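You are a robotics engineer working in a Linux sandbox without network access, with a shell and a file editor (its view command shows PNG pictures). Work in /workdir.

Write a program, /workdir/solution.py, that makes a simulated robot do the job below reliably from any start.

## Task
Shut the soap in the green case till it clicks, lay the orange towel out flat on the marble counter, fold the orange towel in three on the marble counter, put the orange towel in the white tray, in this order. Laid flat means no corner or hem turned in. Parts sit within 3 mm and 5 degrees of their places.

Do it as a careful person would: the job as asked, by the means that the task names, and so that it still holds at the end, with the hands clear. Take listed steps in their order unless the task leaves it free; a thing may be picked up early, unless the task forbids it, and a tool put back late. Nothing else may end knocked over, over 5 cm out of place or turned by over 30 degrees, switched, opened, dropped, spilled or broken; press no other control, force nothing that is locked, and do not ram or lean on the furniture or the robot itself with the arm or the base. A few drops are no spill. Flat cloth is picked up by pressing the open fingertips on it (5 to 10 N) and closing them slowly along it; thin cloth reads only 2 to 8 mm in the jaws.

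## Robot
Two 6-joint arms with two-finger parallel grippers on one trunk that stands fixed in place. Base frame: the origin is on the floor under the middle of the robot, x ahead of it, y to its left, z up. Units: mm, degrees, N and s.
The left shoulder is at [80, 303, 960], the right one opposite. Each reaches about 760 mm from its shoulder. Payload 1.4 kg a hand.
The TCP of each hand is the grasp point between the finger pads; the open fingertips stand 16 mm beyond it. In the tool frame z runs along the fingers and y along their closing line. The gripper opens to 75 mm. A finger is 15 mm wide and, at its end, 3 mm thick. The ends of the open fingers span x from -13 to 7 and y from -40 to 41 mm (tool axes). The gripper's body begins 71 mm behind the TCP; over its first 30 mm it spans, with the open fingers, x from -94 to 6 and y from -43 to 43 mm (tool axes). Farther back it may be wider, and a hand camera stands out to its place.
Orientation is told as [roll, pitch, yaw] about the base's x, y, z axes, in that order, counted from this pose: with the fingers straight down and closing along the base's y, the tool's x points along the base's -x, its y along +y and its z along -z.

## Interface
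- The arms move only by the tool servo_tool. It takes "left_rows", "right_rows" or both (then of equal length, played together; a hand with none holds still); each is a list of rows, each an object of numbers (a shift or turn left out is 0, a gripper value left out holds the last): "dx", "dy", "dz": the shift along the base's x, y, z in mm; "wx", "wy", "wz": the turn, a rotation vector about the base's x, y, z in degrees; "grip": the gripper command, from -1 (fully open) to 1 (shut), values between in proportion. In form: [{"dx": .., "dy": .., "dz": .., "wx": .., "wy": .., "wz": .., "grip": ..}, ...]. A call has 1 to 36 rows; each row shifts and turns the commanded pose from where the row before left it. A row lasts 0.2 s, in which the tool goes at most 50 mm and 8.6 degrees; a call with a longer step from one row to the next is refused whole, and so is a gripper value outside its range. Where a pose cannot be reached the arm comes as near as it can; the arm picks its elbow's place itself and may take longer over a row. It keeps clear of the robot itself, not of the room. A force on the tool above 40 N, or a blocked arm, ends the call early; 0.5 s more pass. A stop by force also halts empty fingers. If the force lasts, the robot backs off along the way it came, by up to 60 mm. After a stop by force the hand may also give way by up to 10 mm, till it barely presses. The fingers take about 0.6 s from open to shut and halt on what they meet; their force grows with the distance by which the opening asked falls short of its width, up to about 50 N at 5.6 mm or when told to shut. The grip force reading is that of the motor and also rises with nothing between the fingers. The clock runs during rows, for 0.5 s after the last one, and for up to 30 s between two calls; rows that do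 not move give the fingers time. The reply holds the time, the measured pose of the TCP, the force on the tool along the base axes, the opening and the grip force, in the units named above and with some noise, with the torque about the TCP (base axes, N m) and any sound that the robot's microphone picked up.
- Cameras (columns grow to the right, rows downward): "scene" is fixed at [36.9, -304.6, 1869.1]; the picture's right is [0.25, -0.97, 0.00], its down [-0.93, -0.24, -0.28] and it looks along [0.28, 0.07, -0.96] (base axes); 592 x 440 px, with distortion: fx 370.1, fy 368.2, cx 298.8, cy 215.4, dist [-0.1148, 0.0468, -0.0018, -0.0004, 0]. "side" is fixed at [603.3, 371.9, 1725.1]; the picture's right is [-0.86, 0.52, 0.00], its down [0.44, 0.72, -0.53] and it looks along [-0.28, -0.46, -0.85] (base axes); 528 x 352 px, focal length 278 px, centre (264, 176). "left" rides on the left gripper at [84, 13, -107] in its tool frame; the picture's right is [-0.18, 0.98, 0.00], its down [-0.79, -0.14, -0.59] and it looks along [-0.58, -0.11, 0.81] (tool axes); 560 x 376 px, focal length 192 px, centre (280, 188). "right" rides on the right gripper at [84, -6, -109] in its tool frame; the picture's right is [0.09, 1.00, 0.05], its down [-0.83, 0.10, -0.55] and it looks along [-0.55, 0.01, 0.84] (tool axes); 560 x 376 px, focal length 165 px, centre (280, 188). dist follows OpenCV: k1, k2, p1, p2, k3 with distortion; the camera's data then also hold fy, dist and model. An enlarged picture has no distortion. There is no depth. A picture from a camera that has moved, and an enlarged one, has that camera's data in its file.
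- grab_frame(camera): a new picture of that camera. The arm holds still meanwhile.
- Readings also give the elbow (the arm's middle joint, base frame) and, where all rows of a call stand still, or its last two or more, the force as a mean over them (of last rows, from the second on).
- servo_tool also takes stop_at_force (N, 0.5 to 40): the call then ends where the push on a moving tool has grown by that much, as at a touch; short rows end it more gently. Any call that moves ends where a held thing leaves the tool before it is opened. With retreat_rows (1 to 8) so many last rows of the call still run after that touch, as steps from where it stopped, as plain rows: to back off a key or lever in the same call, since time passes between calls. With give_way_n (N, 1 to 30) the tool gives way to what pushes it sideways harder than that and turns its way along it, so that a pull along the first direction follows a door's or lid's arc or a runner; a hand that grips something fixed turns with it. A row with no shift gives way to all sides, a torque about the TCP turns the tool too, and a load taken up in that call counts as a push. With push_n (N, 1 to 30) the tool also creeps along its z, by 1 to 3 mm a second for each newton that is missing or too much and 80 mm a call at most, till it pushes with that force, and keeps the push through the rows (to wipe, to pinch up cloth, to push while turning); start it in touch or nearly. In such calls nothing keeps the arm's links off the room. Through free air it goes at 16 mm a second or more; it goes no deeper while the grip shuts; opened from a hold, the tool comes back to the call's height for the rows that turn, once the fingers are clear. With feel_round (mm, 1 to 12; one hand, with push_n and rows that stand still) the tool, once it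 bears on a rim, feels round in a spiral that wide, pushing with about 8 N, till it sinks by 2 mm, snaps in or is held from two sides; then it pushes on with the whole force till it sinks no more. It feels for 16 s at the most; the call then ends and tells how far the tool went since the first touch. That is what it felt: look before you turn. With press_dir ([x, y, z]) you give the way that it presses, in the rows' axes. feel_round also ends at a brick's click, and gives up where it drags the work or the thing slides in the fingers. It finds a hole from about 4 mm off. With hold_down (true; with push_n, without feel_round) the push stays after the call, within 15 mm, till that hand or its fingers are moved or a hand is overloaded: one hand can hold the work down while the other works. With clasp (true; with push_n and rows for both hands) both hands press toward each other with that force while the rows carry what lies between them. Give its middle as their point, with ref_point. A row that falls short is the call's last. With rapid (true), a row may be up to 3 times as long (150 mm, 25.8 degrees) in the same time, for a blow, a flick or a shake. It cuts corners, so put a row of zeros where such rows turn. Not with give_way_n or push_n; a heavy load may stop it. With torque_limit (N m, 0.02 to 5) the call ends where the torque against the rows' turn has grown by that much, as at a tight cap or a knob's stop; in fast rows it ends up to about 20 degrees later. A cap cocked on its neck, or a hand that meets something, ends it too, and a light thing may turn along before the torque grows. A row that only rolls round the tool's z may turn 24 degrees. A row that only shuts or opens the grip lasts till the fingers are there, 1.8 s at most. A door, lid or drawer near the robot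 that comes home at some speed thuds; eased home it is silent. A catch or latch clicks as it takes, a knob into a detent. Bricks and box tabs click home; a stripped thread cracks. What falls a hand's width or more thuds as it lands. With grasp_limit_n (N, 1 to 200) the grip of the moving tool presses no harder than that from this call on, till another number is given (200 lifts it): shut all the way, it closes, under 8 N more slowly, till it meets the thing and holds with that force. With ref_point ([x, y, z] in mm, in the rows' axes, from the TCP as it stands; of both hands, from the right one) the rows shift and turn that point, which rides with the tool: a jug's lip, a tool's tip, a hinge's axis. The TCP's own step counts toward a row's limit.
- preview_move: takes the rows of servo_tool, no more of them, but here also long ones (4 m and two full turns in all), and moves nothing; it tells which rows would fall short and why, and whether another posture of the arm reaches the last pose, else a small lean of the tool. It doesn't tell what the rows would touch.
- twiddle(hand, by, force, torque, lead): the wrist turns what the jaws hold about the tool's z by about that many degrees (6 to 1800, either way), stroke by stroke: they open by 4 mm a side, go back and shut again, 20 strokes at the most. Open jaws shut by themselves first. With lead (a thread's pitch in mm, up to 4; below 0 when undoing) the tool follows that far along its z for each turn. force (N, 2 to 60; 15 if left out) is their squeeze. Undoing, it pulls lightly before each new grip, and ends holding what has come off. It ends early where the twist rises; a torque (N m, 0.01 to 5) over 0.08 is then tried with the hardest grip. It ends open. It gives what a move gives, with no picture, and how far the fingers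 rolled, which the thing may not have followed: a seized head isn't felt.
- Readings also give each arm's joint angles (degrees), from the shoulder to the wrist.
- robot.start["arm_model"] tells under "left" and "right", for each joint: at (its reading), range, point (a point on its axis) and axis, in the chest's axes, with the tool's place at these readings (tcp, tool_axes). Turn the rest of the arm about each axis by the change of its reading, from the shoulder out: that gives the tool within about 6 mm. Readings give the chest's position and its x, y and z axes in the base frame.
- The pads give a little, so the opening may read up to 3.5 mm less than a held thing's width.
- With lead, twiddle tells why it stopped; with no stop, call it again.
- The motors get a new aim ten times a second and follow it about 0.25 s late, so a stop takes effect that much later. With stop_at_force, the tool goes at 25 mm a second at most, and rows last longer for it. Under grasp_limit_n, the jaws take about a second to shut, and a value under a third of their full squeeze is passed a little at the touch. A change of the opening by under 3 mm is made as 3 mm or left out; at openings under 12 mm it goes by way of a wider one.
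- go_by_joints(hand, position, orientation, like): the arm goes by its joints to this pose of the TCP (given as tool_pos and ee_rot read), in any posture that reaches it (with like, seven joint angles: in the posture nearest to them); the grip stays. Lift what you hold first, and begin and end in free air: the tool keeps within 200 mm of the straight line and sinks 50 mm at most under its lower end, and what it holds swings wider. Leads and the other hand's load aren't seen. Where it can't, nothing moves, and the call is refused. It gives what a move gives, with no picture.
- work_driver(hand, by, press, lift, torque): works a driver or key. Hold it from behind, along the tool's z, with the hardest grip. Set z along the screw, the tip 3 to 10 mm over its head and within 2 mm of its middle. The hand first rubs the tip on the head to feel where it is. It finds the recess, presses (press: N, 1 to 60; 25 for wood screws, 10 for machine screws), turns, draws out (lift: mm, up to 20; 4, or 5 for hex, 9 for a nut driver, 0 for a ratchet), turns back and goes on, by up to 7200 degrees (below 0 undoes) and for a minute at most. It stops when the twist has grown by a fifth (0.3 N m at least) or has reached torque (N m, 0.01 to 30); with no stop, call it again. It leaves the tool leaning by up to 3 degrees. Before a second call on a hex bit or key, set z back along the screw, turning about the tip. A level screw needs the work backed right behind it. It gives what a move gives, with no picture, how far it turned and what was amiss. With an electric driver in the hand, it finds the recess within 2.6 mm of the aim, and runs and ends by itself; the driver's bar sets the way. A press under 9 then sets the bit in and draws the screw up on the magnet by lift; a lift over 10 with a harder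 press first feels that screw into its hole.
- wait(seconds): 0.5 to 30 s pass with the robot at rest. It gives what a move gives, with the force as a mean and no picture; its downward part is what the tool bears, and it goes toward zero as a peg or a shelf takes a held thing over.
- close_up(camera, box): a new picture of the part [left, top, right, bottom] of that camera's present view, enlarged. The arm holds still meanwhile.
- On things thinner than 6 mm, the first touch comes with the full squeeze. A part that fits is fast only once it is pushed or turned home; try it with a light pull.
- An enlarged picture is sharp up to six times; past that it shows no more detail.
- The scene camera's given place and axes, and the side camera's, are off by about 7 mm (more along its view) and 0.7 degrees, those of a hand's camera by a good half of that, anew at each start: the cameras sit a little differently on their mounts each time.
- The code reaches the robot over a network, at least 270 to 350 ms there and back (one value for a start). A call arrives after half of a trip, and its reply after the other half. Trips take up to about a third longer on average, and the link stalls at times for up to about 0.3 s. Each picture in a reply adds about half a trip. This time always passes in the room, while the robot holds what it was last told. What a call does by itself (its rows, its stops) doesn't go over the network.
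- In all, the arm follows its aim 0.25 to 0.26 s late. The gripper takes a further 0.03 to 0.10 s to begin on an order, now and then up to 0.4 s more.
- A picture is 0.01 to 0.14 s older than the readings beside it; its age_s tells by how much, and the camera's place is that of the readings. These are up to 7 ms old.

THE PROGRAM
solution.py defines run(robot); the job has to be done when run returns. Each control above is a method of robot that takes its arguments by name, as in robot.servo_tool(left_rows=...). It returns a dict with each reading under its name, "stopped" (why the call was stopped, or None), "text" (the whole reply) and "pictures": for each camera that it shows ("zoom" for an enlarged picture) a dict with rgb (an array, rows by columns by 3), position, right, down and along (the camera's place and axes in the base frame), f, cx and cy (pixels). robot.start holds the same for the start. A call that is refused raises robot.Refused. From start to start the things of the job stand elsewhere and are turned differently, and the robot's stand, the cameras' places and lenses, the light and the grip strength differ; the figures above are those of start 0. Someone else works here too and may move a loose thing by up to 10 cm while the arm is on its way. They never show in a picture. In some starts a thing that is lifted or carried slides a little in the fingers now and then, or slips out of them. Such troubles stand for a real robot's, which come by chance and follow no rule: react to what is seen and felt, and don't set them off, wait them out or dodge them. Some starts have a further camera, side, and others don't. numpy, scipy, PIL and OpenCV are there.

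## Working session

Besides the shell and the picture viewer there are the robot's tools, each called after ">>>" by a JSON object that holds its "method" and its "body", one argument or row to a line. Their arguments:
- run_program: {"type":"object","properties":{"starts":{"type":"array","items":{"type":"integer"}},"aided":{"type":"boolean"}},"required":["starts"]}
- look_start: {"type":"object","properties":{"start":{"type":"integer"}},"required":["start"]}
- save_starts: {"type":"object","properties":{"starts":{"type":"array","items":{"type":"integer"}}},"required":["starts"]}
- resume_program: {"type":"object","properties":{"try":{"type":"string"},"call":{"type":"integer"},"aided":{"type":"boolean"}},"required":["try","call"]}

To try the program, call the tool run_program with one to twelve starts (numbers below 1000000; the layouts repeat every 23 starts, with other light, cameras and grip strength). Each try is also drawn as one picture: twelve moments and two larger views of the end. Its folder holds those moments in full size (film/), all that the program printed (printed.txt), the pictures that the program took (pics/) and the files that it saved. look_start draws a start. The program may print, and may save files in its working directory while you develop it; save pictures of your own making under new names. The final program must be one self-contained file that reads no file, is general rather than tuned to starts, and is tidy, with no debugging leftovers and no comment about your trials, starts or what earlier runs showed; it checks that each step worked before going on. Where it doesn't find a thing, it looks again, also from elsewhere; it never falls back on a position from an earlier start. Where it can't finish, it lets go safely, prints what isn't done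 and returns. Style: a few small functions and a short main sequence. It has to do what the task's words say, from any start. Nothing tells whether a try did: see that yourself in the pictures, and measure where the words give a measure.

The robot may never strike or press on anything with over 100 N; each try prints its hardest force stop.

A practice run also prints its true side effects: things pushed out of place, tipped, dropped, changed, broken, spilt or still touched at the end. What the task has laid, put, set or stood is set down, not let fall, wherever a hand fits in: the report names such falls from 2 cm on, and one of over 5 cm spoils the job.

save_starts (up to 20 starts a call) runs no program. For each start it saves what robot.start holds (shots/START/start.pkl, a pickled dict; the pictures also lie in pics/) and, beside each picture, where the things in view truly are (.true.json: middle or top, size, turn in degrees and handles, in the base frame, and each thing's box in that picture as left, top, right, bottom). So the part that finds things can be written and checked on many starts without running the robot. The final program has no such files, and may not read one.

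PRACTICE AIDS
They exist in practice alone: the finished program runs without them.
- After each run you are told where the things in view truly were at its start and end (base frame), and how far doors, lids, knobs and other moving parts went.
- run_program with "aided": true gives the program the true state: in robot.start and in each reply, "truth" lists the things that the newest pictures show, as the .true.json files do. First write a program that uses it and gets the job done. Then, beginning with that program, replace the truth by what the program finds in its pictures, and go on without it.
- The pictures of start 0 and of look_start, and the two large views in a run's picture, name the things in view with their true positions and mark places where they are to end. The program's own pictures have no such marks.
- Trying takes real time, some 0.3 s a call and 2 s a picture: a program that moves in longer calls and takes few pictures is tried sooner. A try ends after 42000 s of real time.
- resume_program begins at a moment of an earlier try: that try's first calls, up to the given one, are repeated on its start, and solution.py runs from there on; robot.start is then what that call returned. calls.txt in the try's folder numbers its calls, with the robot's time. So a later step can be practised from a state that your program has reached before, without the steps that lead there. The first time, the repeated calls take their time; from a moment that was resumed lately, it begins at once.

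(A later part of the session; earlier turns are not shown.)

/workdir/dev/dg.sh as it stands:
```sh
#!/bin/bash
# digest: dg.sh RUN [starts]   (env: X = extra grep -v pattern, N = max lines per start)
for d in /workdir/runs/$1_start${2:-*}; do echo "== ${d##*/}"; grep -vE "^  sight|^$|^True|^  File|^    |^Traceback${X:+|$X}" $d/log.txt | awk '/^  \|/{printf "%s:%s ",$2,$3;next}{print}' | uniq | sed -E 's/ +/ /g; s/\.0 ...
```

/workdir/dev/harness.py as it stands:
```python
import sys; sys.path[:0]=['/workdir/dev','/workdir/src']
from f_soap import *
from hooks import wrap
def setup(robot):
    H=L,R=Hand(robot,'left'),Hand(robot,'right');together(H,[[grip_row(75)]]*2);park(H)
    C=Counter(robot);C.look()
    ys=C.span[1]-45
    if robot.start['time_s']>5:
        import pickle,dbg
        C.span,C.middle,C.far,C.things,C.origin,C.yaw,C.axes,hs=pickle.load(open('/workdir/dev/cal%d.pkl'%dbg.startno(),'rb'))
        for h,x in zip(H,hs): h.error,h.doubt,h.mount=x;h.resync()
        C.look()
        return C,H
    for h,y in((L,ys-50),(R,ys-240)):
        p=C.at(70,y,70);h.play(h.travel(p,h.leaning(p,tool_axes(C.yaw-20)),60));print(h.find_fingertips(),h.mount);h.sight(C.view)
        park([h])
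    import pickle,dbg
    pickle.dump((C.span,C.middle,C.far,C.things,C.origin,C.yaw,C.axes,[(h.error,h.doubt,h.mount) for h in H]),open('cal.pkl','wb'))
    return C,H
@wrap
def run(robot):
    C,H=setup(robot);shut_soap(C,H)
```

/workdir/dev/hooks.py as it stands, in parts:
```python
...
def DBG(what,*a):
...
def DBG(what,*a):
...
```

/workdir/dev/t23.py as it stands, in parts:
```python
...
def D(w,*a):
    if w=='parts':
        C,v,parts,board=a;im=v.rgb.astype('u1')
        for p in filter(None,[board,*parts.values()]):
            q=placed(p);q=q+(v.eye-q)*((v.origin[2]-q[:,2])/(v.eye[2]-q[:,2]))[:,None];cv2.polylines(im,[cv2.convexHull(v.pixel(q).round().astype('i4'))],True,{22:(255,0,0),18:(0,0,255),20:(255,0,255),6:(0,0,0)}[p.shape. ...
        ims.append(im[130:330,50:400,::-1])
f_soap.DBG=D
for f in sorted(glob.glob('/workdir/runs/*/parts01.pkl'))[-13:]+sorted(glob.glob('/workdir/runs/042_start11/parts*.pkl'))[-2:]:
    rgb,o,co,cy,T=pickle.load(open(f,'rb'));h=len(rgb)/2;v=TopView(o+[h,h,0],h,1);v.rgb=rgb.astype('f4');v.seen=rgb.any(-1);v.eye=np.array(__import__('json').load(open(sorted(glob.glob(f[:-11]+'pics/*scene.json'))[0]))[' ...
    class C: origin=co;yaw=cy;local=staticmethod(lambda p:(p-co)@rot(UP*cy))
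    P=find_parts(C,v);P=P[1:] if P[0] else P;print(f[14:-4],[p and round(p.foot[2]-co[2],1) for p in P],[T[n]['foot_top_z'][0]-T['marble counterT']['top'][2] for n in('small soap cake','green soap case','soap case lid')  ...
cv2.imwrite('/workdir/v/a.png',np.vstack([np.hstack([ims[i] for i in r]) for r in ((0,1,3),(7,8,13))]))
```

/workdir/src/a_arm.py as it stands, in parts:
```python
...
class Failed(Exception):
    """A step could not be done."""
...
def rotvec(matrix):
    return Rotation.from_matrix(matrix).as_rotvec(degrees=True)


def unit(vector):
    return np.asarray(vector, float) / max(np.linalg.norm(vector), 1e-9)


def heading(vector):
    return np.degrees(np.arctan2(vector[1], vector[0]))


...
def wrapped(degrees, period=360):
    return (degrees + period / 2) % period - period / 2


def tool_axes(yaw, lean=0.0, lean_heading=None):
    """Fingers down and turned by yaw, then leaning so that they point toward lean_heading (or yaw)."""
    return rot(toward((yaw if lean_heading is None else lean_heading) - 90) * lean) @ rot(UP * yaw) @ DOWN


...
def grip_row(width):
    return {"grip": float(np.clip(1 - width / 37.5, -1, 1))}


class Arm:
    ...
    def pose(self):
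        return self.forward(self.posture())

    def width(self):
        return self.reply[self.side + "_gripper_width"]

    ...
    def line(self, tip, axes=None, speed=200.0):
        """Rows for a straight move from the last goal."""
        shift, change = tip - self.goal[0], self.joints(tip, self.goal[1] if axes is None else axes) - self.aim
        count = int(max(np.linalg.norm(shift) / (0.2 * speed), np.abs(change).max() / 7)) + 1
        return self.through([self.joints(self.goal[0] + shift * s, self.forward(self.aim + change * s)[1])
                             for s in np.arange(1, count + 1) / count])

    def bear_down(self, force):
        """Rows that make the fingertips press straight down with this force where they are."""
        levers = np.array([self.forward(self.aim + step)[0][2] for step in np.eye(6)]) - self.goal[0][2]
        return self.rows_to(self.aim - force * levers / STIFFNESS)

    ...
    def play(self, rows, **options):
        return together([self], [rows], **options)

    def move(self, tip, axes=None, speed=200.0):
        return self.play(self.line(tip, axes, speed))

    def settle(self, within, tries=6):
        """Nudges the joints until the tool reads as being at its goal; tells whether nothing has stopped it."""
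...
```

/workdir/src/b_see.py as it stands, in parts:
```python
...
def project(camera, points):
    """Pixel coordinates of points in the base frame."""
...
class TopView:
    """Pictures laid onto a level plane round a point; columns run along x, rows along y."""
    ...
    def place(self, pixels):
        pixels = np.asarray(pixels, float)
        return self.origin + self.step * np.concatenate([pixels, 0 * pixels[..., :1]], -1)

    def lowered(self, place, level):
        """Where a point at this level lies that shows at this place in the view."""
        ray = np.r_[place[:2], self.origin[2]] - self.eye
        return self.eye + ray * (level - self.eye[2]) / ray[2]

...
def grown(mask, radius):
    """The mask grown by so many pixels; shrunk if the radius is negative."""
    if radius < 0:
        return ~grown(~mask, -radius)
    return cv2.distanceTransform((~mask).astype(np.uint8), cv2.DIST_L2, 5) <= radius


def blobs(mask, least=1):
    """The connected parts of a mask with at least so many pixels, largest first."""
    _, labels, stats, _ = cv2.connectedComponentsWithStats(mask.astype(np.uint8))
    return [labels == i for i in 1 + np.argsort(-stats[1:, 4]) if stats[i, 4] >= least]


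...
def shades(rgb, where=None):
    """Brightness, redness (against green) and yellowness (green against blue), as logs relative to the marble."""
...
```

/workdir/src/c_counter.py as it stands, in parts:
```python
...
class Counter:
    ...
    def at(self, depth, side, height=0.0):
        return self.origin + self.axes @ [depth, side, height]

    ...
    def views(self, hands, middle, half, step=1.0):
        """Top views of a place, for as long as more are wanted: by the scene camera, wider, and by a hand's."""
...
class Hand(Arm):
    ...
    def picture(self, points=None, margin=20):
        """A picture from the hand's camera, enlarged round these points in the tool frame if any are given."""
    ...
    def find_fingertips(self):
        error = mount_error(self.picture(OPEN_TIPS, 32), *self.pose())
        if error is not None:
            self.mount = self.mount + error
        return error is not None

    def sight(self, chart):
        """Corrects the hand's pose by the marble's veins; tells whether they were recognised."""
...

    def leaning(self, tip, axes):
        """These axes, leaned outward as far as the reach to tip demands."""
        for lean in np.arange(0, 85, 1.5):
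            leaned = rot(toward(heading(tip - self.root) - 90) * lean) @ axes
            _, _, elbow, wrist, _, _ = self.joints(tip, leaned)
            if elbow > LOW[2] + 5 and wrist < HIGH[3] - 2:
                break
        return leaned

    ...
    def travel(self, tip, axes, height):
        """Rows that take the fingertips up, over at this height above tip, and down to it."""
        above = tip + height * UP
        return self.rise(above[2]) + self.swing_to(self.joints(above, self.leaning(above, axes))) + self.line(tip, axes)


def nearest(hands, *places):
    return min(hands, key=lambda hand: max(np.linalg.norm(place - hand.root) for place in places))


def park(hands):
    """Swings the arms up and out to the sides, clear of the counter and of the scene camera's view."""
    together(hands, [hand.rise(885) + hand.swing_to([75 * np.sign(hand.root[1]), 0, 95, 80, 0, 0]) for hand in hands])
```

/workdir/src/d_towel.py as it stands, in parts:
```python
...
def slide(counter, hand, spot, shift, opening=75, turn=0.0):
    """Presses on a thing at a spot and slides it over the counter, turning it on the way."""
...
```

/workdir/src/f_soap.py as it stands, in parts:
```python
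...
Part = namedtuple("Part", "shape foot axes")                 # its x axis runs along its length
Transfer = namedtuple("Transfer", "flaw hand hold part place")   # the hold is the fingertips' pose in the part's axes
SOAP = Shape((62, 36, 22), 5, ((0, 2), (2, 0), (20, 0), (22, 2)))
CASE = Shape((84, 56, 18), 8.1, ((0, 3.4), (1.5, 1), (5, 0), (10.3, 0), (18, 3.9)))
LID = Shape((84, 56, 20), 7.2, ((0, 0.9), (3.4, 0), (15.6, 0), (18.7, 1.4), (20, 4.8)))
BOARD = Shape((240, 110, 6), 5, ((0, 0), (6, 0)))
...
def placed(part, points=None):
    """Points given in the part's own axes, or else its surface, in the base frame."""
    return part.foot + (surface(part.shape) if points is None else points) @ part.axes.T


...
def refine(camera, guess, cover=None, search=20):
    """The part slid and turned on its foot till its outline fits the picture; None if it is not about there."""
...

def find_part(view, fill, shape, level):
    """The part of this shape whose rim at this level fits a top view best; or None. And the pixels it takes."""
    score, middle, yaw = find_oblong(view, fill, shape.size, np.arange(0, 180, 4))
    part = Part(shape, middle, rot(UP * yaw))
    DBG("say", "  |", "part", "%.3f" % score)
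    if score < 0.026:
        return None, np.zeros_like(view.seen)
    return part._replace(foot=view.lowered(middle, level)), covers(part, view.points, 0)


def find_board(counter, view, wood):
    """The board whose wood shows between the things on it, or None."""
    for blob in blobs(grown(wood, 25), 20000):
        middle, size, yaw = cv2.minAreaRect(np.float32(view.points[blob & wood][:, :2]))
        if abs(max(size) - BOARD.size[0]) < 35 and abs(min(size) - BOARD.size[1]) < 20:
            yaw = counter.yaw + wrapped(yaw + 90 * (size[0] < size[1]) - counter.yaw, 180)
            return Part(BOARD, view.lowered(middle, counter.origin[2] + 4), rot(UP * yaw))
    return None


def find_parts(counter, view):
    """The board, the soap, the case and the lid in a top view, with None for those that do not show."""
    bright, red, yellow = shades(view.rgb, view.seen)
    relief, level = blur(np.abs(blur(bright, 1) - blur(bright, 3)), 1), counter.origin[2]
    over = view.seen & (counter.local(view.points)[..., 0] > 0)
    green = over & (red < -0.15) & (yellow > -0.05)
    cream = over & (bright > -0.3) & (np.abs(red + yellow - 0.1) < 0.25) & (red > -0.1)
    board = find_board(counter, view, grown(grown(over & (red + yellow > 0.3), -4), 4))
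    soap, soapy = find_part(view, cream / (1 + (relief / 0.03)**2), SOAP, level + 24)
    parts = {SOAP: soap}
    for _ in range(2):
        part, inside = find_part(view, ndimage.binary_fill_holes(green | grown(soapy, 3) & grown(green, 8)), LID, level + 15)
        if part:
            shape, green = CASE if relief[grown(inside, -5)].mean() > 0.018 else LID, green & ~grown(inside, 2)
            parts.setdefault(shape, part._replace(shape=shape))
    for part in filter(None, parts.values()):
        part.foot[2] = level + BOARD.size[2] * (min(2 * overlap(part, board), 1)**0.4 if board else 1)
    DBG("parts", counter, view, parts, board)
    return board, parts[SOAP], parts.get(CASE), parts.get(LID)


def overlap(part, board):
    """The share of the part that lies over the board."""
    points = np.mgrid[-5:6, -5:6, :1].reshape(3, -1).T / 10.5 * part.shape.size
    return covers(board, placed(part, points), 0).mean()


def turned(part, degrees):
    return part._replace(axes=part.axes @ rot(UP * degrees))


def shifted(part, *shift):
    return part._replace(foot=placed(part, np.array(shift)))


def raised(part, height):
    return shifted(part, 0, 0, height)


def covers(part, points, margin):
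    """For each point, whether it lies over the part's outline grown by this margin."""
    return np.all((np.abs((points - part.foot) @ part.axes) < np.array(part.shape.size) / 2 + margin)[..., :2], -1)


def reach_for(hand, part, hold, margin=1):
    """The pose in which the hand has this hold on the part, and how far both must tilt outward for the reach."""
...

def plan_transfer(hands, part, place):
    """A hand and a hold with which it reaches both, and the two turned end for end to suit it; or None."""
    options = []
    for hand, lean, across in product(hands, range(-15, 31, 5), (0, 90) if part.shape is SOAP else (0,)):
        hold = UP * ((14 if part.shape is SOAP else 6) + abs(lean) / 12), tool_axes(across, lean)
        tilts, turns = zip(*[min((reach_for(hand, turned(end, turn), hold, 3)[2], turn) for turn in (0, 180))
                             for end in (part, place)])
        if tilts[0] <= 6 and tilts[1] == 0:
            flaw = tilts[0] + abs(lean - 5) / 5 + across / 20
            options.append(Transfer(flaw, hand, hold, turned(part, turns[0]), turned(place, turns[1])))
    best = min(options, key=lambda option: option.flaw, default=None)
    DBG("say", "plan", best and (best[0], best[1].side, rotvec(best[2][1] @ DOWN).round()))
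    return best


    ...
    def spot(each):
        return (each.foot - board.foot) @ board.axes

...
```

```bash
cd /workdir && python3 - <<'E'
p='src/f_soap.py';s=open(p).read()
s=s.replace("((0, 2), (2, 0), (20, 0), (22, 2))","((0, 5), (1.5, 1.5), (5, 0), (17, 0), (20.6, 1.3), (22, 4.5))")
a=s.index('def find_board');b=s.index('def find_parts')
s=s[:a]+'''def find_board(counter, view, warmth):
    """The board whose wood shows between the things on it, or None."""
    for least in (0.22, 0.3, 0.15, 0.4):
        wood = grown(grown(warmth > least, -4), 4)
        for blob in blobs(grown(wood, 20), 20000):
            middle, size, yaw = cv2.minAreaRect(np.float32(view.points[blob & wood][:, :2]))
            if abs(max(size) - BOARD.size[0]) < 15 and abs(min(size) - BOARD.size[1]) < 10:
                yaw = counter.yaw + wrapped(yaw + 90 * (size[0] < size[1]) - counter.yaw, 180)
                return Part(BOARD, view.lowered(middle, counter.origin[2] + 4), rot(UP * yaw))
    return None


'''+s[b:]
s=s.replace("grown(grown(over & (red + yellow > 0.3), -4), 4))","(red + yellow) * (over & (red > 0)))")
a=s.index('def plan_transfer')
s=s[:a]+'''def plan_transfer(hands, part, place, height=6):
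    """A hand and a hold at this height with which it reaches both, each turned end for end to suit it; or None."""
    options = []
    for hand, lean in product(hands, range(-10, 31, 5)):
        hold = UP * (height + abs(lean) / 12), tool_axes(0, lean)
        tilts, turns = zip(*[min((reach_for(hand, turned(end, turn), hold, 3)[2], turn) for turn in (0, 180))
                             for end in (part, place)])
        if tilts[0] <= 6 and tilts[1] == 0:
            options.append(Transfer(tilts[0] + abs(lean - 5) / 5, hand, hold, *map(turned, (part, place), turns)))
    return min(options, key=lambda option: option.flaw, default=None)


def inspect(hand, part, cover=None, search=20):
    """The part as the hand's camera shows it, or None if it is not about there."""
    tip, axes = hand.pose()
    return refine(hand.picture((placed(part) - tip) @ axes, 10 + search), part, cover, search)


def held(hand, hold, shape):
    tip, axes = hand.pose()
    return Part(shape, tip - axes @ hold[1].T @ hold[0], axes @ hold[1].T)


def hover(hand, part, hold, height, within=np.inf):
    """Brings the hand so far above its hold on the part."""
    tip, axes, _ = reach_for(hand, part, hold)
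    return hand.move(tip + height * UP, axes, 80) and hand.settle(within)


def release(hand, opening):
    """Opens the fingers and draws them up."""
    hand.play([grip_row(opening)] + hand.line(hand.goal[0] + 45 * UP, speed=70))
    DBG("true", hand, "free")


def take(counter, plan, lift):
    """Grips the part and lifts it so far; returns the plan with the part as it lay and the true hold, or None."""
    _, hand, hold, part, _ = plan
    width, (tip, axes, _) = part.shape.size[1], reach_for(hand, part, hold)
    DBG("say", "take", plan.flaw, hand.side, rotvec(hold[1] @ DOWN)[1].round())
    hand.play([grip_row(width + 12)] + hand.travel(tip + 55 * UP, axes, 70))
    hand.sight(counter.view)
    part = inspect(hand, part)
    if part and hover(hand, part, hold, 22, 2) and hover(hand, part, hold, 0, 1.5):
        hand.play([grip_row(0)], grasp_limit_n=25)
        tip, axes = hand.pose()
        axes = part.axes.T @ axes
        got = (tip - part.foot) @ part.axes, rot(np.degrees(np.cross(axes[:, 1], hold[1][:, 1]))) @ axes
        DBG("shut", hand)
        if abs(hand.width() - width) < 2 and hover(hand, part, hold, lift):
            seen, (tip, axes) = inspect(hand, held(hand, got, part.shape), search=8), hand.pose()
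            return plan._replace(part=part, hold=((tip - seen.foot) @ seen.axes, seen.axes.T @ axes) if seen else got)
    release(hand, width + 12)
    return None


def set_down(plan, place, lift):
    """Sets what the hand still holds down at a place."""
    if plan.hand.width() > 30 and hover(plan.hand, place, plan.hold, lift):
        hover(plan.hand, place, plan.hold, -2)
    release(plan.hand, plan.part.shape.size[1] + 12)


def move_part(counter, plan, lift):
    plan = plan and take(counter, plan, lift)
    if plan:
        set_down(plan, plan.place, lift)


def bring(counter, plan, seat, steps):
    """Carries the part over the case and lowers it by sight to a seat in the case's axes; returns the case or None."""
    plan = take(counter, plan, 46)
    if not plan:
        return None
    _, hand, hold, part, case = plan
    for height, within in steps:
        arrived = hover(hand, shifted(case, *seat), hold, height, within)
        for _ in range(3):
            load = held(hand, hold, part.shape)
            case = arrived and inspect(hand, case, load, 4 + height / 3)
            if not case or np.linalg.norm(load.foot - shifted(case, *seat).foot - height * UP) < within + 0.5:
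                break
            arrived = hover(hand, shifted(case, *seat), hold, height, within)
        DBG("true", hand, "down")
        if not case or not arrived:
            hand.move(np.r_[hand.goal[0][:2], part.foot[2] + hold[0][2] + 46], speed=80)
            set_down(plan, part, 46)
            return None
    return case


def put_soap_in(counter, plan):
    if bring(counter, plan, (0, 0, 9), ((32, 4), (14, 1.5), (0, 1))):
        release(plan.hand, SOAP.size[1] + 5)


def square_up(hand, hold, case):
    """Squeezes lid and case flush at their sides and pushes the lid's end flush, so that it drops over the lip."""
    hand.play([grip_row(75)])
    hover(hand, case, hold, -1, 2)
    hand.play([grip_row(0)], grasp_limit_n=10)
    DBG("true", hand, "squeezed")
    release(hand, 72)
    hand.play([grip_row(20)])
    for along, height in ((-68, 45), (-68, 17), (-45, 17), (-58, 19), (-58, 45)):
        hover(hand, shifted(case, along, 0, 0), hold, height, 3)
    DBG("true", hand, "pushed")


def press_home(hand, case):
    """Presses on the middle of the lid, harder and harder, until it clicks."""
    top = raised(case, 32).foot
    hand.play(hand.line(top + 18 * UP, speed=80) + hand.line(top, speed=40))
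    for force in (6, 12, 18, 24, 30):
        if "snap" in hand.heard or not hand.play(hand.bear_down(force) + [{}]):
            break
    DBG("true", hand, force)
    hand.play(hand.bear_down(0) + [{}] + hand.line(top + 50 * UP, speed=100))
    return "snap" in hand.heard


def put_lid_on(counter, plan):
    """Lays the lid on the case and presses it home; tells whether it has clicked."""
    hand = plan.hand
    hand.heard, case = "", bring(counter, plan, (-1, 0, 24), ((24, 4), (0, 1)))
    if case:
        hand.move(hand.goal[0] - 12 * UP, speed=40)
        DBG("true", hand, "down")
        square_up(hand, plan.hold, case)
    return bool(case) and press_home(hand, shifted(case, 5, 0, 0))


def lies_inside(counter, soap, case):
    """Whether the soap lies flat in the middle of the case."""
    if not covers(case, placed(soap), 0).all():
        return False
    pixels = project(counter.robot.start["pictures"]["scene"], placed(case))
    box = np.r_[pixels.min(0) - 15, pixels.max(0) + 15].tolist()
    camera, seat = counter.robot.close_up(camera="scene", box=box)["pictures"]["zoom"], raised(case, 4)._replace(shape=SOAP)
    case, soap = refine(camera, case, seat, 5), refine(camera, seat, None, 8)
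    DBG("say", "seen", case and soap and (soap.foot - case.foot) @ case.axes)
    return bool(case and soap and np.linalg.norm((soap.foot - case.foot)[:2]) < 2.5
                and abs(rotvec(soap.axes @ case.axes.T)[2]) < 4)


def on_board(board, part):
    return (part.foot - board.foot) @ board.axes


def slide_part(counter, hand, part, top, goal, turn=0.0):
    """Slides a part to goal by pressing on it at this height over its foot."""
    slide(counter, hand, raised(part, top - 6).foot, (goal - part.foot) * [1, 1, 0], 24, np.clip(turn, -50, 50))


def draw_near(counter, hand, board, part, top, front):
    """Slides a part along the board up to the one in front, and turns its length toward the arm."""
    x, y, _ = on_board(board, part)
    x = min(x, max(on_board(board, front)[0] + 100, -70)) if on_board(board, front)[0] < x else -70
    turn = wrapped(heading(part.foot - hand.root) - heading(part.axes[:, 0]), 180)
    slide_part(counter, hand, part, top, shifted(board, x, y * (overlap(part, board) < 0.1), 0).foot, turn)


def ready_case(counter, hands, board, soap, case):
    """Slides the case if it teeters on the board's edge or is hard to reach; tells whether it was ready as it stood."""
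    hand, borne, (x, y, _) = nearest(hands, case.foot), overlap(case, board), on_board(board, case)
    top = 26 if covers(case, soap.foot, 0) else 6
    if 0 < borne < 0.75:
        goal = (np.clip(x, -75, 75), 0) if borne > 0.2 else (x + 15 * np.sign(x) * (abs(x) > 120), 1.2 * y)
        slide_part(counter, hand, case, top, shifted(board, *goal, 0).foot)
    elif not plan_transfer(hands, case, case):
        draw_near(counter, hand, board, case, top, soap)
    else:
        return True
    return False


def make_room(counter, plan, case, lid):
    """Slides the case or the lid aside if it is in the way of the fingers; tells whether it had to."""
    part = plan.part
    fingers = part.foot + np.outer([1, -1], part.axes[:, 1]) * (part.shape.size[1] / 2 + 4)
    for other in (case, lid):
        if covers(other, fingers, 5).any() and not covers(other, part.foot, 0):
            moved, other = (lid, case) if part.shape is LID else (other, part)
            slide_part(counter, plan.hand, moved, 20 if moved is lid else 6, moved.foot + 15 * unit(moved.foot - other.foot))
            return True
    return False


def look_for_soap(counter, hands, lid_moved):
    """The board, the soap, the case and the lid; the soap and the case are None while the lid covers them."""
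    park(hands)
    for view in counter.views(hands, counter.at(190, counter.span[1] + 50, 15), 230):
        board, soap, case, lid = find_parts(counter, view)
        if board and lid and lid_moved and (case is None or covers(case, lid.foot, 0)):
            return board, None, None, lid
        if board and soap and case and lid:
            if covers(case, soap.foot, 0):
                soap.foot[2] = case.foot[2] + (4 if covers(case, placed(soap), -1).all() else 9)
            return board, soap, case, lid
    raise Failed("the soap, its case or its lid is not in sight")


def shut_soap(counter, hands):
    """Puts the soap into its case and presses the lid on until it clicks."""
    lid_place = None
    for _ in range(DBG("tries", 24)):
        board, soap, case, lid = look_for_soap(counter, hands, lid_place)
        if not case:
            move_part(counter, plan_transfer(hands, raised(lid, 15), lid_place), 35)
            continue
        if not ready_case(counter, hands, board, soap, case):
            continue
        inside, hand = lies_inside(counter, soap, case), nearest(hands, case.foot, lid.foot)
        part, height = (lid, 6) if inside else (soap, 15.5 if covers(case, soap.foot, 0) else 12)
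        plan = plan_transfer(hands, part, case, height)
        if not plan and inside and on_board(board, case)[0] > -45:
            front = shifted(board, -70, 0, 2).foot
            move_part(counter, plan_transfer(hands, case, Part(CASE, front, rot(UP * heading(front - hand.root))), 4), 8)
        elif not plan:
            draw_near(counter, hand, board, part, part.shape.size[2], case)
        elif make_room(counter, plan, case, lid):
            continue
        elif not inside:
            put_soap_in(counter, plan)
        elif put_lid_on(counter, plan):
            return
        else:
            lid_place = lid
    raise Failed("the lid does not click shut")
'''
open(p,'w').write(s)
p='src/c_counter.py';s=open(p).read()
s=s.replace('''    def leaning(self, tip, axes):''','''    def calibrate(self, counter, spot):
        """Finds out, over a bare spot of the marble, where the fingertips truly are: by sight, then by touch."""
        axes = self.leaning(spot, tool_axes(heading(spot - self.root), 5))
        self.play([grip_row(75)] + self.travel(spot + 70 * UP, axes, 60))
        if not (self.find_fingertips() and self.sight(counter.view)):
            return False
        self.play([grip_row(10)] + self.line(spot + 15 * UP, speed=100) + self.line(spot - 12 * UP, speed=30))
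        height = self.pose()[0][2] - spot[2] - 5 * abs(axes[2, 0])
        DBG("say", "mount", self.mount, "touch", height.round(1), axes[2, 0].round(2))
        self.move(spot + 70 * UP, speed=100)
        self.mount += np.clip(height, -8, 8) * axes[2]
        self.error[8] -= np.clip(height, -8, 8)
        return self.sight(counter.view)

    def leaning(self, tip, axes):''')
open(p,'w').write(s)
p='dev/harness.py';s=open(p).read()
s=s.replace("p=C.at(70,y,70);h.play(h.travel(p,h.leaning(p,tool_axes(C.yaw-20)),60));print(h.find_fingertips(),h.mount);h.sight(C.view)","h.calibrate(C,C.at(70,y)) or print('CAL FAILED')")
open(p,'w').write(s)
E
cp dev/harness.py solution.py; sed -i "s/sorted(glob.glob('\/workdir\/runs\/042_start11\/parts\*.pkl'))\[-2:\]/sorted(glob.glob('\/workdir\/runs\/043_start6\/parts*.pkl'))/; s/\[-13:\]/[-17:]/" dev/t23.py; python3 dev/t23.py | sed 's/np.float64//g' | grep -v '(6.0), (6.0), (6.0)\] \[[56].0, [56].0, [56]'; python3 -m pyflakes src/f_soap.py 2>/dev/null | grep -v 'may be undefined' | head
```

```text
039_start15/parts01 [(6.0), (6.0), (5.3)] [6.0, 6.0, 0.0]
039_start26/parts01 [None, None, None, None] [6.0, 6.0, 6.0]
041_start26/parts01 [(6.0), (6.0), (5.9)] [6.0, 6.0, 6.0]
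042_start26/parts01 [(6.0), (6.0), (5.9)] [6.0, 6.0, 6.0]
043_start19/parts01 [(6.0), (1.8), (6.0)] [6.0, 0.0, 6.0]
043_start26/parts01 [(6.0), (6.0), (5.9)] [6.0, 6.0, 6.0]
043_start6/parts01 [None, (6.0), (6.0), (6.0)] [0.0, 0.0, 6.0]
043_start6/parts01 [None, (6.0), (6.0), (6.0)] [0.0, 0.0, 6.0]
043_start6/parts02 [None, (6.0), (6.0), (6.0)] [0.0, 6.0, 6.0]
043_start6/parts03 [None, (6.0), (6.0), (6.0)] [0.0, 6.0, 6.0]
043_start6/parts04 [None, None, (6.0), (6.0)] [0.0, 6.0, 6.0]
```

```bash
cd /workdir && python3 - <<'E'
import sys,glob,pickle; sys.path[:0]=['/workdir/dev','/workdir/src']
from f_soap import *
f='/workdir/runs/043_start6/parts02.pkl'
rgb,o,co,cy,T=pickle.load(open(f,'rb'));h=len(rgb)/2;v=TopView(o+[h,h,0],h,1);v.rgb=rgb.astype('f4');v.seen=rgb.any(-1)
b,r,y=shades(v.rgb,v.seen);g=lambda x:np.dstack([np.clip(x*500+60,0,255).astype('u1')]*3)
cv2.imwrite('v/a.png',np.hstack([rgb[...,::-1],g(r+y),g(2*r)])[80:400])
E
```

```text
(no output)
```

View /workdir/v/a.png

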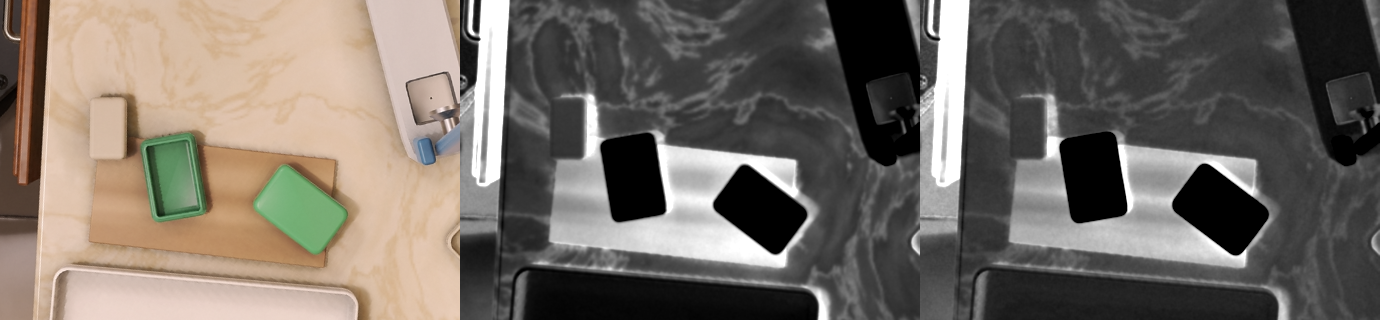

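```bash
cd /workdir && python3 - <<'E'
p='src/f_soap.py';s=open(p).read()
a=s.index('def find_board');b=s.index('def find_parts')
s=s[:a]+s[b:]
s=s.replace("board = find_board(counter, view, (red + yellow) * (over & (red > 0)))","board, _ = find_part(view, np.clip(8 * (red + yellow) * over - 0.7, -0.7, 1), BOARD, level + 4, 0.007)")
s=s.replace("def find_part(view, fill, shape, level):","def find_part(view, fill, shape, level, least=0.026):").replace("    if score < 0.026:","    if score < least:").replace("np.arange(0, 180, 4))","np.arange(0, 180, 3))")
open(p,'w').write(s)
s=open('dev/t23.py').read()
s=s.replace("    if w=='parts':","    if w=='say': print(a[2],end=' ')\n    if w=='parts':").replace("((0,1,3),(7,8,13))","((3,14,16),(17,18,19))").replace("im[130:330,50:400,::-1]","im[len(im)//2-130:,len(im)//2-180:,::-1][:230,:350]")
open('dev/t23.py','w').write(s)
E
python3 dev/t23.py | sed 's/np.float64//g' | awk '{printf "%s ",$1} END{print ""}'
```

```text
0.013 0.008 0.011 0.021 0.006 0.017 0.006 0.014 0.008 0.013 0.006 0.014 0.011 0.013 0.020 0.015 0.015 0.015 0.010 0.010 0.000 
```

View /workdir/v/a.png

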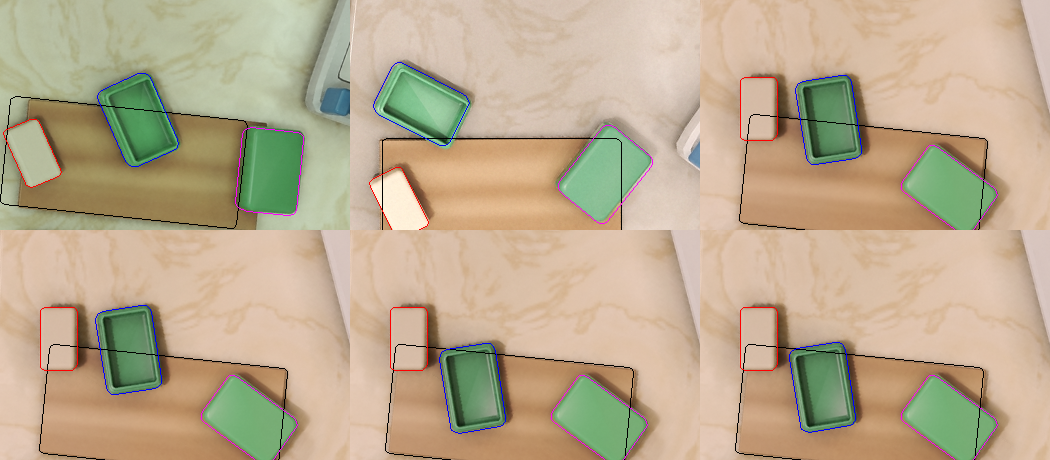

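```bash
cd /workdir && python3 - <<'E'
p='src/f_soap.py';s=open(p).read()
s=s.replace("    board, _ = find_part(view, np.clip(8 * (red + yellow) * over - 0.7, -0.7, 1), BOARD, level + 4, 0.007)\n","")
s=s.replace("    parts = {SOAP: soap}\n","    wood = np.where(grown(green | soapy, 2), 0.7, np.clip(16 * (red + yellow) * over - 2, -2, 1))\n    (board, _), parts = find_part(view, wood, BOARD, level + 4, 0.012), {SOAP: soap}\n")
open(p,'w').write(s)
s=open('dev/t23.py').read()
s=s.replace("P=P[1:] if P[0] else P","print('B',P[0] and P[3] and 'soap board' in T and (P[0].foot-P[3].foot-T['soap board']['centre']+T['soap case lid']['centre'])[:2].round(),'E',end=' ');P=P[1:]")
open('dev/t23.py','w').write(s)
E
python3 dev/t23.py | sed -E 's/ .*B / /; s/ E.*//' | tr '\n' ';'
```

```text
0.046 False;0.044 False;0.033 False;0.042 False;0.046 False;0.024 None;0.045 False;0.044 False;0.040 False;0.045 False;0.045 False;0.044 False;0.033 False;0.046 False;0.046 False;0.044 False;0.038 False;0.038 False;0.039 False;0.039 False;0.021 None;
```

>>> {"method": "run_program", "body": {
  "starts": [26,11,6,15],
  "aided": true
}}

```text
start 26: the program ran to its end; ended at 405 s after 211 calls; force stops 0; side effects: none; picture: runs/045_start26/film.png
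truly, at the start (base frame, mm): green soap case middle [582.0, 154.0, 783.0], turned -36.0 degrees; small soap cake middle [515.0, 191.0, 785.0], turned 5.0 degrees; soap case lid middle [709.0, 212.0, 784.0], turned -63.0 degrees; orange towel middle [640.0, -401.0, 787.0], its own corners [[590.0, -318.0, 771.0], [720.0, -393.0, 771.0], [801.0, -382.0, 774.0], [552.0, -485.0, 774.0]], 32% lying open; marble counter top [581.0, 205.0, 768.0], turned -87.0 degrees; white tray top [592.0, 387.0, 772.0], turned 1.0 degrees; white tray middle [592.0, 387.0, 781.0], turned 1.0 degrees
truly, at the end (base frame, mm): green soap case middle [517.0, 189.0, 783.0], turned -106.0 degrees; small soap cake middle [518.0, 188.0, 790.0], turned 72.0 degrees; soap case lid middle [730.0, 218.0, 783.0], turned -68.0 degrees; orange towel middle [640.0, -401.0, 787.0], its own corners [[590.0, -318.0, 771.0], [720.0, -393.0, 771.0], [801.0, -382.0, 774.0], [552.0, -485.0, 774.0]], 32% lying open; marble counter top [581.0, 205.0, 768.0], turned -87.0 degrees; white tray top [592.0, 387.0, 772.0], turned 1.0 degrees; soap board middle [590.0, 188.0, 771.0], turned -1.0 degrees; crusher lever middle [783.0, 127.0, 912.0], turned to 80.0 degrees (shut 0.0, open 80.0); white tray middle [592.0, 387.0, 781.0], turned 1.0 degrees; tablet crusher middle [774.0, 54.0, 801.0], turned -7.0 degrees; right hearing aid middle [888.0, 206.0, 777.0], turned -115.0 degrees; comb middle [777.0, 416.0, 771.0], turned -89.0 degrees; hearing aid dish middle [898.0, 227.0, 775.0], turned -115.0 degrees; left hearing aid middle [908.0, 248.0, 777.0], turned -115.0 degrees; toothbrush middle [870.0, 379.0, 777.0], turned -126.0 degrees; top hearing drawer middle [624.0, -8.0, 586.0], slid to 0.0 (shut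 0.0, open 380.0)
truly, parts that move: top hearing drawer slides from 0 (shut) to 380 (open) mm: 0 at the start, 0 to 0 on the way, 0 at the end; crusher lever turns from 0 (shut) to 80 (open) degrees: 80 at the start, 80 to 80 on the way, 80 at the end; sunday lid turns from 0 (shut) to 115 (open) degrees: -0 at the start, -0 to -0 on the way, -0 at the end; thursday lid turns from 0 (shut) to 115 (open) degrees: -0 at the start, -0 to -0 on the way, -0 at the end; friday lid turns from 0 (shut) to 115 (open) degrees: -0 at the start, -0 to -0 on the way, -0 at the end; wednesday lid turns from 0 (shut) to 115 (open) degrees: -0 at the start, -0 to -0 on the way, -0 at the end; saturday lid turns from 0 (shut) to 115 (open) degrees: -0 at the start, -0 to -0 on the way, -0 at the end; tuesday lid turns from 0 (shut) to 115 (open) degrees: -0 at the start, -0 to -0 on the way, -0 at the end
None  Failed('the lid does not click shut')

start 11: the program ran to its end; ended at 359 s after 196 calls; force stops 0; side effects: none; picture: runs/045_start11/film.png
truly, at the start (base frame, mm): green soap case middle [370.0, 134.0, 772.0], turned -100.0 degrees; small soap cake middle [291.0, 73.0, 773.0], turned -21.0 degrees; soap case lid middle [484.0, 92.0, 772.0], turned 112.0 degrees; orange towel middle [355.0, -433.0, 775.0], its own corners [[333.0, -338.0, 759.0], [433.0, -447.0, 759.0], [507.0, -483.0, 764.0], [218.0, -488.0, 762.0]], 35% lying open; marble counter top [395.0, 137.0, 757.0], turned -93.0 degrees; white tray top [432.0, 288.0, 760.0], turned -1.0 degrees; white tray middle [432.0, 288.0, 769.0], turned -1.0 degrees; tablet counting tray middle [520.0, -236.0, 761.0], turned -122.0 degrees; tablet middle [527.0, -187.0, 763.0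], turned -32.0 degrees; medicine cup middle [518.0, -399.0, 777.0], turned -3.0 degrees; medicine cup middle [588.0, -402.0, 777.0], turned -3.0 degrees; blue face flannel middle [586.0, 519.0, 762.0], its own corners [[552.0, 431.0, 759.0], [553.0, 433.0, 765.0], [547.0, 600.0, 765.0], [543.0, 600.0, 759.0]], 56% lying open; wednesday lid middle [644.0, -244.0, 780.0], turned to -0.0 degrees (shut 0.0, open 115.0); thursday lid middle [643.0, -272.0, 780.0], turned to -0.0 degrees (shut 0.0, open 115.0); tuesday lid middle [645.0, -216.0, 780.0], turned to -0.0 degrees (shut 0.0, open 115.0); friday lid middle [641.0, -300.0, 780.0], turned to -0.0 degrees (shut 0.0, open 115.0)
truly, at the end (base frame, mm): green soap case middle [378.0, 81.0, 772.0], turned -104.0 degrees; small soap cake middle [376.0, 81.0, 778.0], turned -101.0 degrees; soap case lid middle [378.0, 81.0, 785.0], turned 76.0 degrees; orange towel middle [355.0, -433.0, 775.0], its own corners [[333.0, -338.0, 759.0], [433.0, -447.0, 759.0], [507.0, -483.0, 764.0], [218.0, -488.0, 762.0]], 35% lying open; marble counter top [395.0, 137.0, 757.0], turned -93.0 degrees; white tray top [432.0, 288.0, 760.0], turned -1.0 degrees; soap board middle [382.0, 84.0, 759.0], turned -7.0 degrees; white tray middle [432.0, 288.0, 769.0], turned -1.0 degrees; crusher lever middle [635.0, 33.0, 901.0], turned to 80.0 degrees (shut 0.0, open 80.0); tablet crusher middle [607.0, -35.0, 789.0], turned -22.0 degrees; tablet middle [527.0, -187.0, 763.0], turned -32.0 degrees; tablet middle [503.0, -226.0, 763.0], turned -32.0 degrees; grey face flannel middle [351.0, -646.0, 762.0], its own corners [[452.0, -690.0, 759.0], [451.0, -688.0, 765.0], [253.0, -689.0, 765.0], [253.0, -693.0, 759.0]], 55% lying open;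 tablet middle [561.0, -208.0, 763.0], turned -32.0 degrees; comb middle [611.0, 328.0, 759.0], turned -95.0 degrees; tablet counting tray middle [520.0, -236.0, 761.0], turned -122.0 degrees
truly, parts that move: wednesday lid turns from 0 (shut) to 115 (open) degrees: -0 at the start, -0 to -0 on the way, -0 at the end; thursday lid turns from 0 (shut) to 115 (open) degrees: -0 at the start, -0 to -0 on the way, -0 at the end; tuesday lid turns from 0 (shut) to 115 (open) degrees: -0 at the start, -0 to -0 on the way, -0 at the end; friday lid turns from 0 (shut) to 115 (open) degrees: -0 at the start, -0 to -0 on the way, -0 at the end; top hearing drawer slides from 0 (shut) to 380 (open) mm: 0 at the start, 0 to 0 on the way, 0 at the end; crusher lever turns from 0 (shut) to 80 (open) degrees: 80 at the start, 80 to 80 on the way, 80 at the end; sunday lid turns from 0 (shut) to 115 (open) degrees: -0 at the start, -0 to -0 on the way, -0 at the end; monday lid turns from 0 (shut) to 115 (open) degrees: -0 at the start, -0 to -0 on the way, -0 at the end
None

start 6: the program ran to its end; ended at 211 s after 93 calls; force stops 0; side effects: none; picture: runs/045_start6/film.png
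truly, at the start (base frame, mm): green soap case middle [512.0, 157.0, 778.0], turned 171.0 degrees; small soap cake middle [440.0, 147.0, 779.0], turned -1.0 degrees; soap case lid middle [633.0, 226.0, 779.0], turned -53.0 degrees; orange towel middle [522.0, -370.0, 782.0], its own corners [[493.0, -277.0, 766.0], [601.0, -378.0, 765.0], [678.0, -408.0, 768.0], [388.0, -430.0, 768.0]], 35% lying open; marble counter top [528.0, 223.0, 763.0], turned -87.0 degrees; white tray top [532.0, 398.0, 767.0], turned 5.0 degrees; soap board middle [545.0, 220.0, 766.0], turned 6.0 degrees; white tray middle [532.0, 398.0, 775.0], turned 5.0 degrees
truly, at the end (base frame, mm): green soap case middle [63.0, 510.0, 7.0], turned 175.0 degrees; small soap cake middle [63.0, 508.0, 13.0], turned -2.0 degrees; soap case lid middle [633.0, 226.0, 779.0], turned -53.0 degrees; orange towel middle [522.0, -370.0, 782.0], its own corners [[493.0, -277.0, 766.0], [601.0, -378.0, 765.0], [678.0, -408.0, 768.0], [388.0, -430.0, 768.0]], 35% lying open; marble counter top [528.0, 223.0, 763.0], turned -87.0 degrees; white tray top [532.0, 398.0, 767.0], turned 5.0 degrees
truly, parts that move: top hearing drawer slides from 0 (shut) to 380 (open) mm: 63.9 at the start, 63.9 to 63.9 on the way, 63.9 at the end; crusher lever turns from 0 (shut) to 80 (open) degrees: 80 at the start, 80 to 80 on the way, 80 at the end; tuesday lid turns from 0 (shut) to 115 (open) degrees: -0 at the start, -0 to -0 on the way, -0 at the end; monday lid turns from 0 (shut) to 115 (open) degrees: -0 at the start, -0 to -0 on the way, -0 at the end; wednesday lid turns from 0 (shut) to 115 (open) degrees: -0 at the start, -0 to -0 on the way, -0 at the end; thursday lid turns from 0 (shut) to 115 (open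) degrees: -0 at the start, -0 to -0 on the way, -0 at the end; saturday lid turns from 0 (shut) to 115 (open) degrees: -0 at the start, -0 to -0 on the way, -0 at the end; friday lid turns from 0 (shut) to 115 (open) degrees: -0 at the start, -0 to -0 on the way, -0 at the end
None  Failed('the soap, its case or its lid is not in sight')

start 15: the program ran to its end; ended at 397 s after 175 calls; force stops 0; side effects: soap case is still touched; soap cake is still touched; picture: runs/045_start15/film.png
truly, at the start (base frame, mm): green soap case middle [574.0, 48.0, 780.0], turned -23.0 degrees; small soap cake middle [467.0, 81.0, 782.0], turned 156.0 degrees; soap case lid middle [705.0, 98.0, 781.0], turned -174.0 degrees; orange towel middle [628.0, -482.0, 784.0], its own corners [[582.0, -396.0, 768.0], [707.0, -476.0, 768.0], [792.0, -470.0, 773.0], [525.0, -561.0, 770.0]], 33% lying open; marble counter top [582.0, 95.0, 765.0], turned -88.0 degrees; white tray top [597.0, 275.0, 769.0], turned 4.0 degrees; white tray middle [597.0, 275.0, 778.0], turned 4.0 degrees
truly, at the end (base frame, mm): green soap case middle [105.0, 526.0, 991.0], turned 168.0 degrees; small soap cake middle [105.0, 530.0, 998.0], turned 166.0 degrees; soap case lid middle [705.0, 98.0, 781.0], turned -174.0 degrees; orange towel middle [628.0, -482.0, 784.0], its own corners [[582.0, -396.0, 768.0], [707.0, -476.0, 768.0], [792.0, -470.0, 773.0], [525.0, -561.0, 770.0]], 33% lying open; marble counter top [582.0, 95.0, 765.0], turned -88.0 degrees; white tray top [597.0, 275.0, 769.0], turned 4.0 degrees
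truly, parts that move: top hearing drawer slides from 0 (shut) to 380 (open) mm: 0 at the start, 0 to 0 on the way, 0 at the end; crusher lever turns from 0 (shut) to 80 (open) degrees: 80 at the start, 80 to 80 on the way, 80 at the end; sunday lid turns from 0 (shut) to 115 (open) degrees: -0 at the start, -0 to -0 on the way, -0 at the end; monday lid turns from 0 (shut) to 115 (open) degrees: -0 at the start, -0 to -0 on the way, -0 at the end; tuesday lid turns from 0 (shut) to 115 (open) degrees: -0 at the start, -0 to -0 on the way, -0 at the end; wednesday lid turns from 0 (shut) to 115 (open) degrees: -0 at the start, -0 to -0 on the way, -0 at the end; top tablet drawer slides from 0 (shut) to 380 (open) mm: 0 at the start, 0 to 0 on the way, 0 at the end; thursday lid turns from 0 (shut) to 115 (open) degrees: -0 at the start, -0 to -0 on the way, -0 at the end
None  Failed('the soap, its case or its lid is not in sight')
```

```bash
cd /workdir; N=24 dev/dg.sh 045 | sed -E 's/part:0\.0//g'
```

```text
== 045_start11
mount [-2 1.2 5.8] touch 2.7 -0.09
mount [-1.7 -2.4 -0.3] touch 1.2 -0.09
46 27 54 53 ns pinch left at [130 134.] yaw -28 lean 5 err [0.2 1.1 0.2] 5.5 slid case ([365 80 772] -102 0) [484 92 772] 112
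45 30 57 53 take 0 left -5
 soap 0.3 0 0 0% 100;w 35.4
 soap -0.6 -3.7 0 0% 96;stopped: stopped in row 8 (left hand): the held thing left the tool; the commanded p []
 down err [0 0 0.] 
 free 
41 30 55 53 take 0 left -5
 soap 3.9 -1.1 -3 4% 97;w 38.2
 free 
41 30 56 53 take 0 left -5
 soap 4.1 -0.8 -3 4% 97;w 38.2
 free 
41 30 54 53 take 0 left -5
 soap 4 -0.9 -3 4% 96;w 37.6
 soap -2.2 -3.3 0 3% 82; case 1 -1.6 -1 0% 100; down err [1.1 2.6 0.6] cake [-2.1 4.6 46 ] 4 14 
 case 0.2 -0.5 0 0% 90; down err [-0.5 0.2 -0.1] cake [-3.4 1.3 28 ] 2 14 
 case 0.1 -0.3 0 0% 84; down err [-0.1 -0.6 0 ] cake [-2.2 0.5 14 ] 2 13 
 free cake [-1.9 -0.4 6 ] 2 0 
35 33 53 53 case 1.1 0.5 1 0% 100; soap 2.9 1.3 3 1% 99;seen [1.8 0.7 4 ]
take 0 left -5
ns lid -0.7 2.2 -2 -1% 99;w 55.6
 lid -20 1.2 0 -23% 51;stopped: stopped in row 1 (left hand): the held thing left the tool; the commanded p []
== 045_start15
mount [-1.6 5.8 1.1] touch -2.6 -0.51
ns CAL FAILED
mount [-7.2 -3 4.8] touch 4.9 -0.09
43 30 53 50 pinch left at [151 30.] yaw -27 lean 30 err [8 -2.8 12.5] 5.3 slid case ([578 88 780] -23 0) [705 98 781] -174
43 32 58 50 pinch left at [152 72.] yaw -40 lean 25 err [7.8 -2.8 12.7] 5.6 slid case ([568 84 780] -10 0) [705 98 781] -174
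43 32 58 50 pinch left at [142 67.] yaw -41 lean 25 err [6.1 -3.1 12.5] 5.5 slid case ([569 84 780] -5 0) [705 98 781] -174
43 32 58 50 pinch left at [144 67.] yaw -40 lean 25 err [7.6 -0 12.2] 4.7 slid case ([570 85 780] 1 0) [705 98 781] -174
43 32 58 50 pinch left at [144 71.] yaw -40 lean 25 err [6.1 -1.4 12.2] 5.8 slid case ([569 87 780] 5 0) [705 98 781] -174
43 32 58 50 take 5 left -30
ns soap 11.6 3.9 0 2% 97;w 35.5
 soap -0.6 0.4 0 3% 98; case 12 21 3 1% 54; case 0.3 10.9 0 2% 100; case 0.6 0.4 0 3% 100; down err [-1.1 -2.2 -0.7] cake [1.5 -2.4 41 ] 0 12 
 case -1.3 -0.2 0 2% 100; down err [0.3 0.1 -0.2] cake [-0.2 -1 25 ] 1 12 
 case 0.8 0.1 0 1% 89; case -0.8 0.8 0 1% 90; case -0.3 -0.3 0 1% 89; down err [0.9 -0.3 1.4] cake [-1 0.2 13 ] 0 11 
 free cake [-0.8 1.2 8 ] 0 4 
25 39 50 01 25 39 50 01 21 46 33 23 a_arm.Failed: the soap its case or its
== 045_start26
mount [-4.3 0.7 2.4] touch -1.4 -0.22
ns CAL FAILED
mount [-5.2 -3.6 6.8] touch 1.8 -0.09
44 30 55 52 pinch left at [152 134.] yaw -1 lean 45 err [6.4 -2.4 9.3] 4.8 slid case ([649 187 783] -69 0) [728 217 783] -69
45 36 56 52 pinch left at [219 162.] yaw -2 lean 35 err [3 -4.4 8.4] 5.4 slid case ([622 188 783] -85 0) [730 217 783] -69
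45 36 53 53 take 5 left -30
 soap -6.3 -3.8 -2 0% 69;w 0
 free 
45 36 55 53 take 4 left -25
 soap -1.9 2.6 0 -2% 100;w 35.4
 soap -0.9 1.5 0 -3% 90; case 9 0.6 0 -1% 100; case -0.2 0.1 0 -1% 100; down err [2.1 1.9 1.2] cake [6.1 0.6 42 ] 0 3 
 case -1 -0.4 0 -1% 100; case -0 -0.5 0 -1% 99; down err [-1 -0.1 -0.1] cake [2 -0.1 24 ] 0 3 
 case -1 0.2 0 -3% 97; case 0.5 1 0 -3% 95; case 0.4 0.8 0 -3% 94; down err [1 -0.2 1.5] cake [1.9 -1.1 13 ] -1 12 
 free cake [-0.9 2.1 7 ] -2 0 
36 37 55 55 case -0.1 -1.1 0 -1% 100; soap -1.2 1.4 -1 0% 100;seen [-1 2.5 4 ]
take 5 left -30
 soap 4.1 -1.8 1 0% 71;w 35.1
 soap -6 -0.1 0 0% 96; case -6.6 2 -2 -1% 99; case -0.1 -0.6 0 -1% 100; down err [-1.6 -0.2 -2.5] cake [0 0 40.] 0 0 
 case -1.1 0.1 0 -1% 100; down err [0.6 -0.6 -0.5] cake [2 -1 25.] -1 0 
 case 0.3 0.1 0 -1% 95; down err [0.4 -0.3 0.1] cake [1 -0 11.] -1 0 
 free cake [1 -0 7.] -1 0 
37 37 55 55 case -0.1 -0.9 0 -1% 100; soap 1 -0.6 0 0% 100;seen [1.1 0.3 4 ]
take 4 left -25
 case 0.8 -1.3 0 -1% 100;w 55.4
== 045_start6
mount [-7.7 -3.4 3.9] touch 1.2 -0.09
mount [-3.6 1.2 -0.3] touch 1.2 -0.09
38 28 56 54 pinch left at [135 165.] yaw -17 lean 5 err [-0.1 0.2 4.9] 6.4 slid case ([509 215 778] 171 0) [633 226 779] -53
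39 29 55 54 take 0 left -5
 soap 1.4 0.1 -3 1% 99;w 35.5
 soap 3.4 1.1 0 0% 96; case 1.9 -0.1 0 0% 94; down err [1 -1.9 -1.7] cake [-8.9 -1.4 42 ] 0 9 
 case 0.1 -1.3 0 0% 80; case -0.5 0.9 0 0% 90; down err [0.2 0.4 -0.7] cake [-4 -0.6 25 ] 0 9 
 case -0.9 0.5 0 0% 77; case -0.8 0.6 0 0% 74; down err [-0.2 -0.1 -0.3] cake [-4.1 0.4 11 ] 0 8 
 free cake [-4.1 0.4 7 ] -1 0 
22 34 54 00 29 33 54 00 23 14 47 23 a_arm.Failed: the soap its case or its
```

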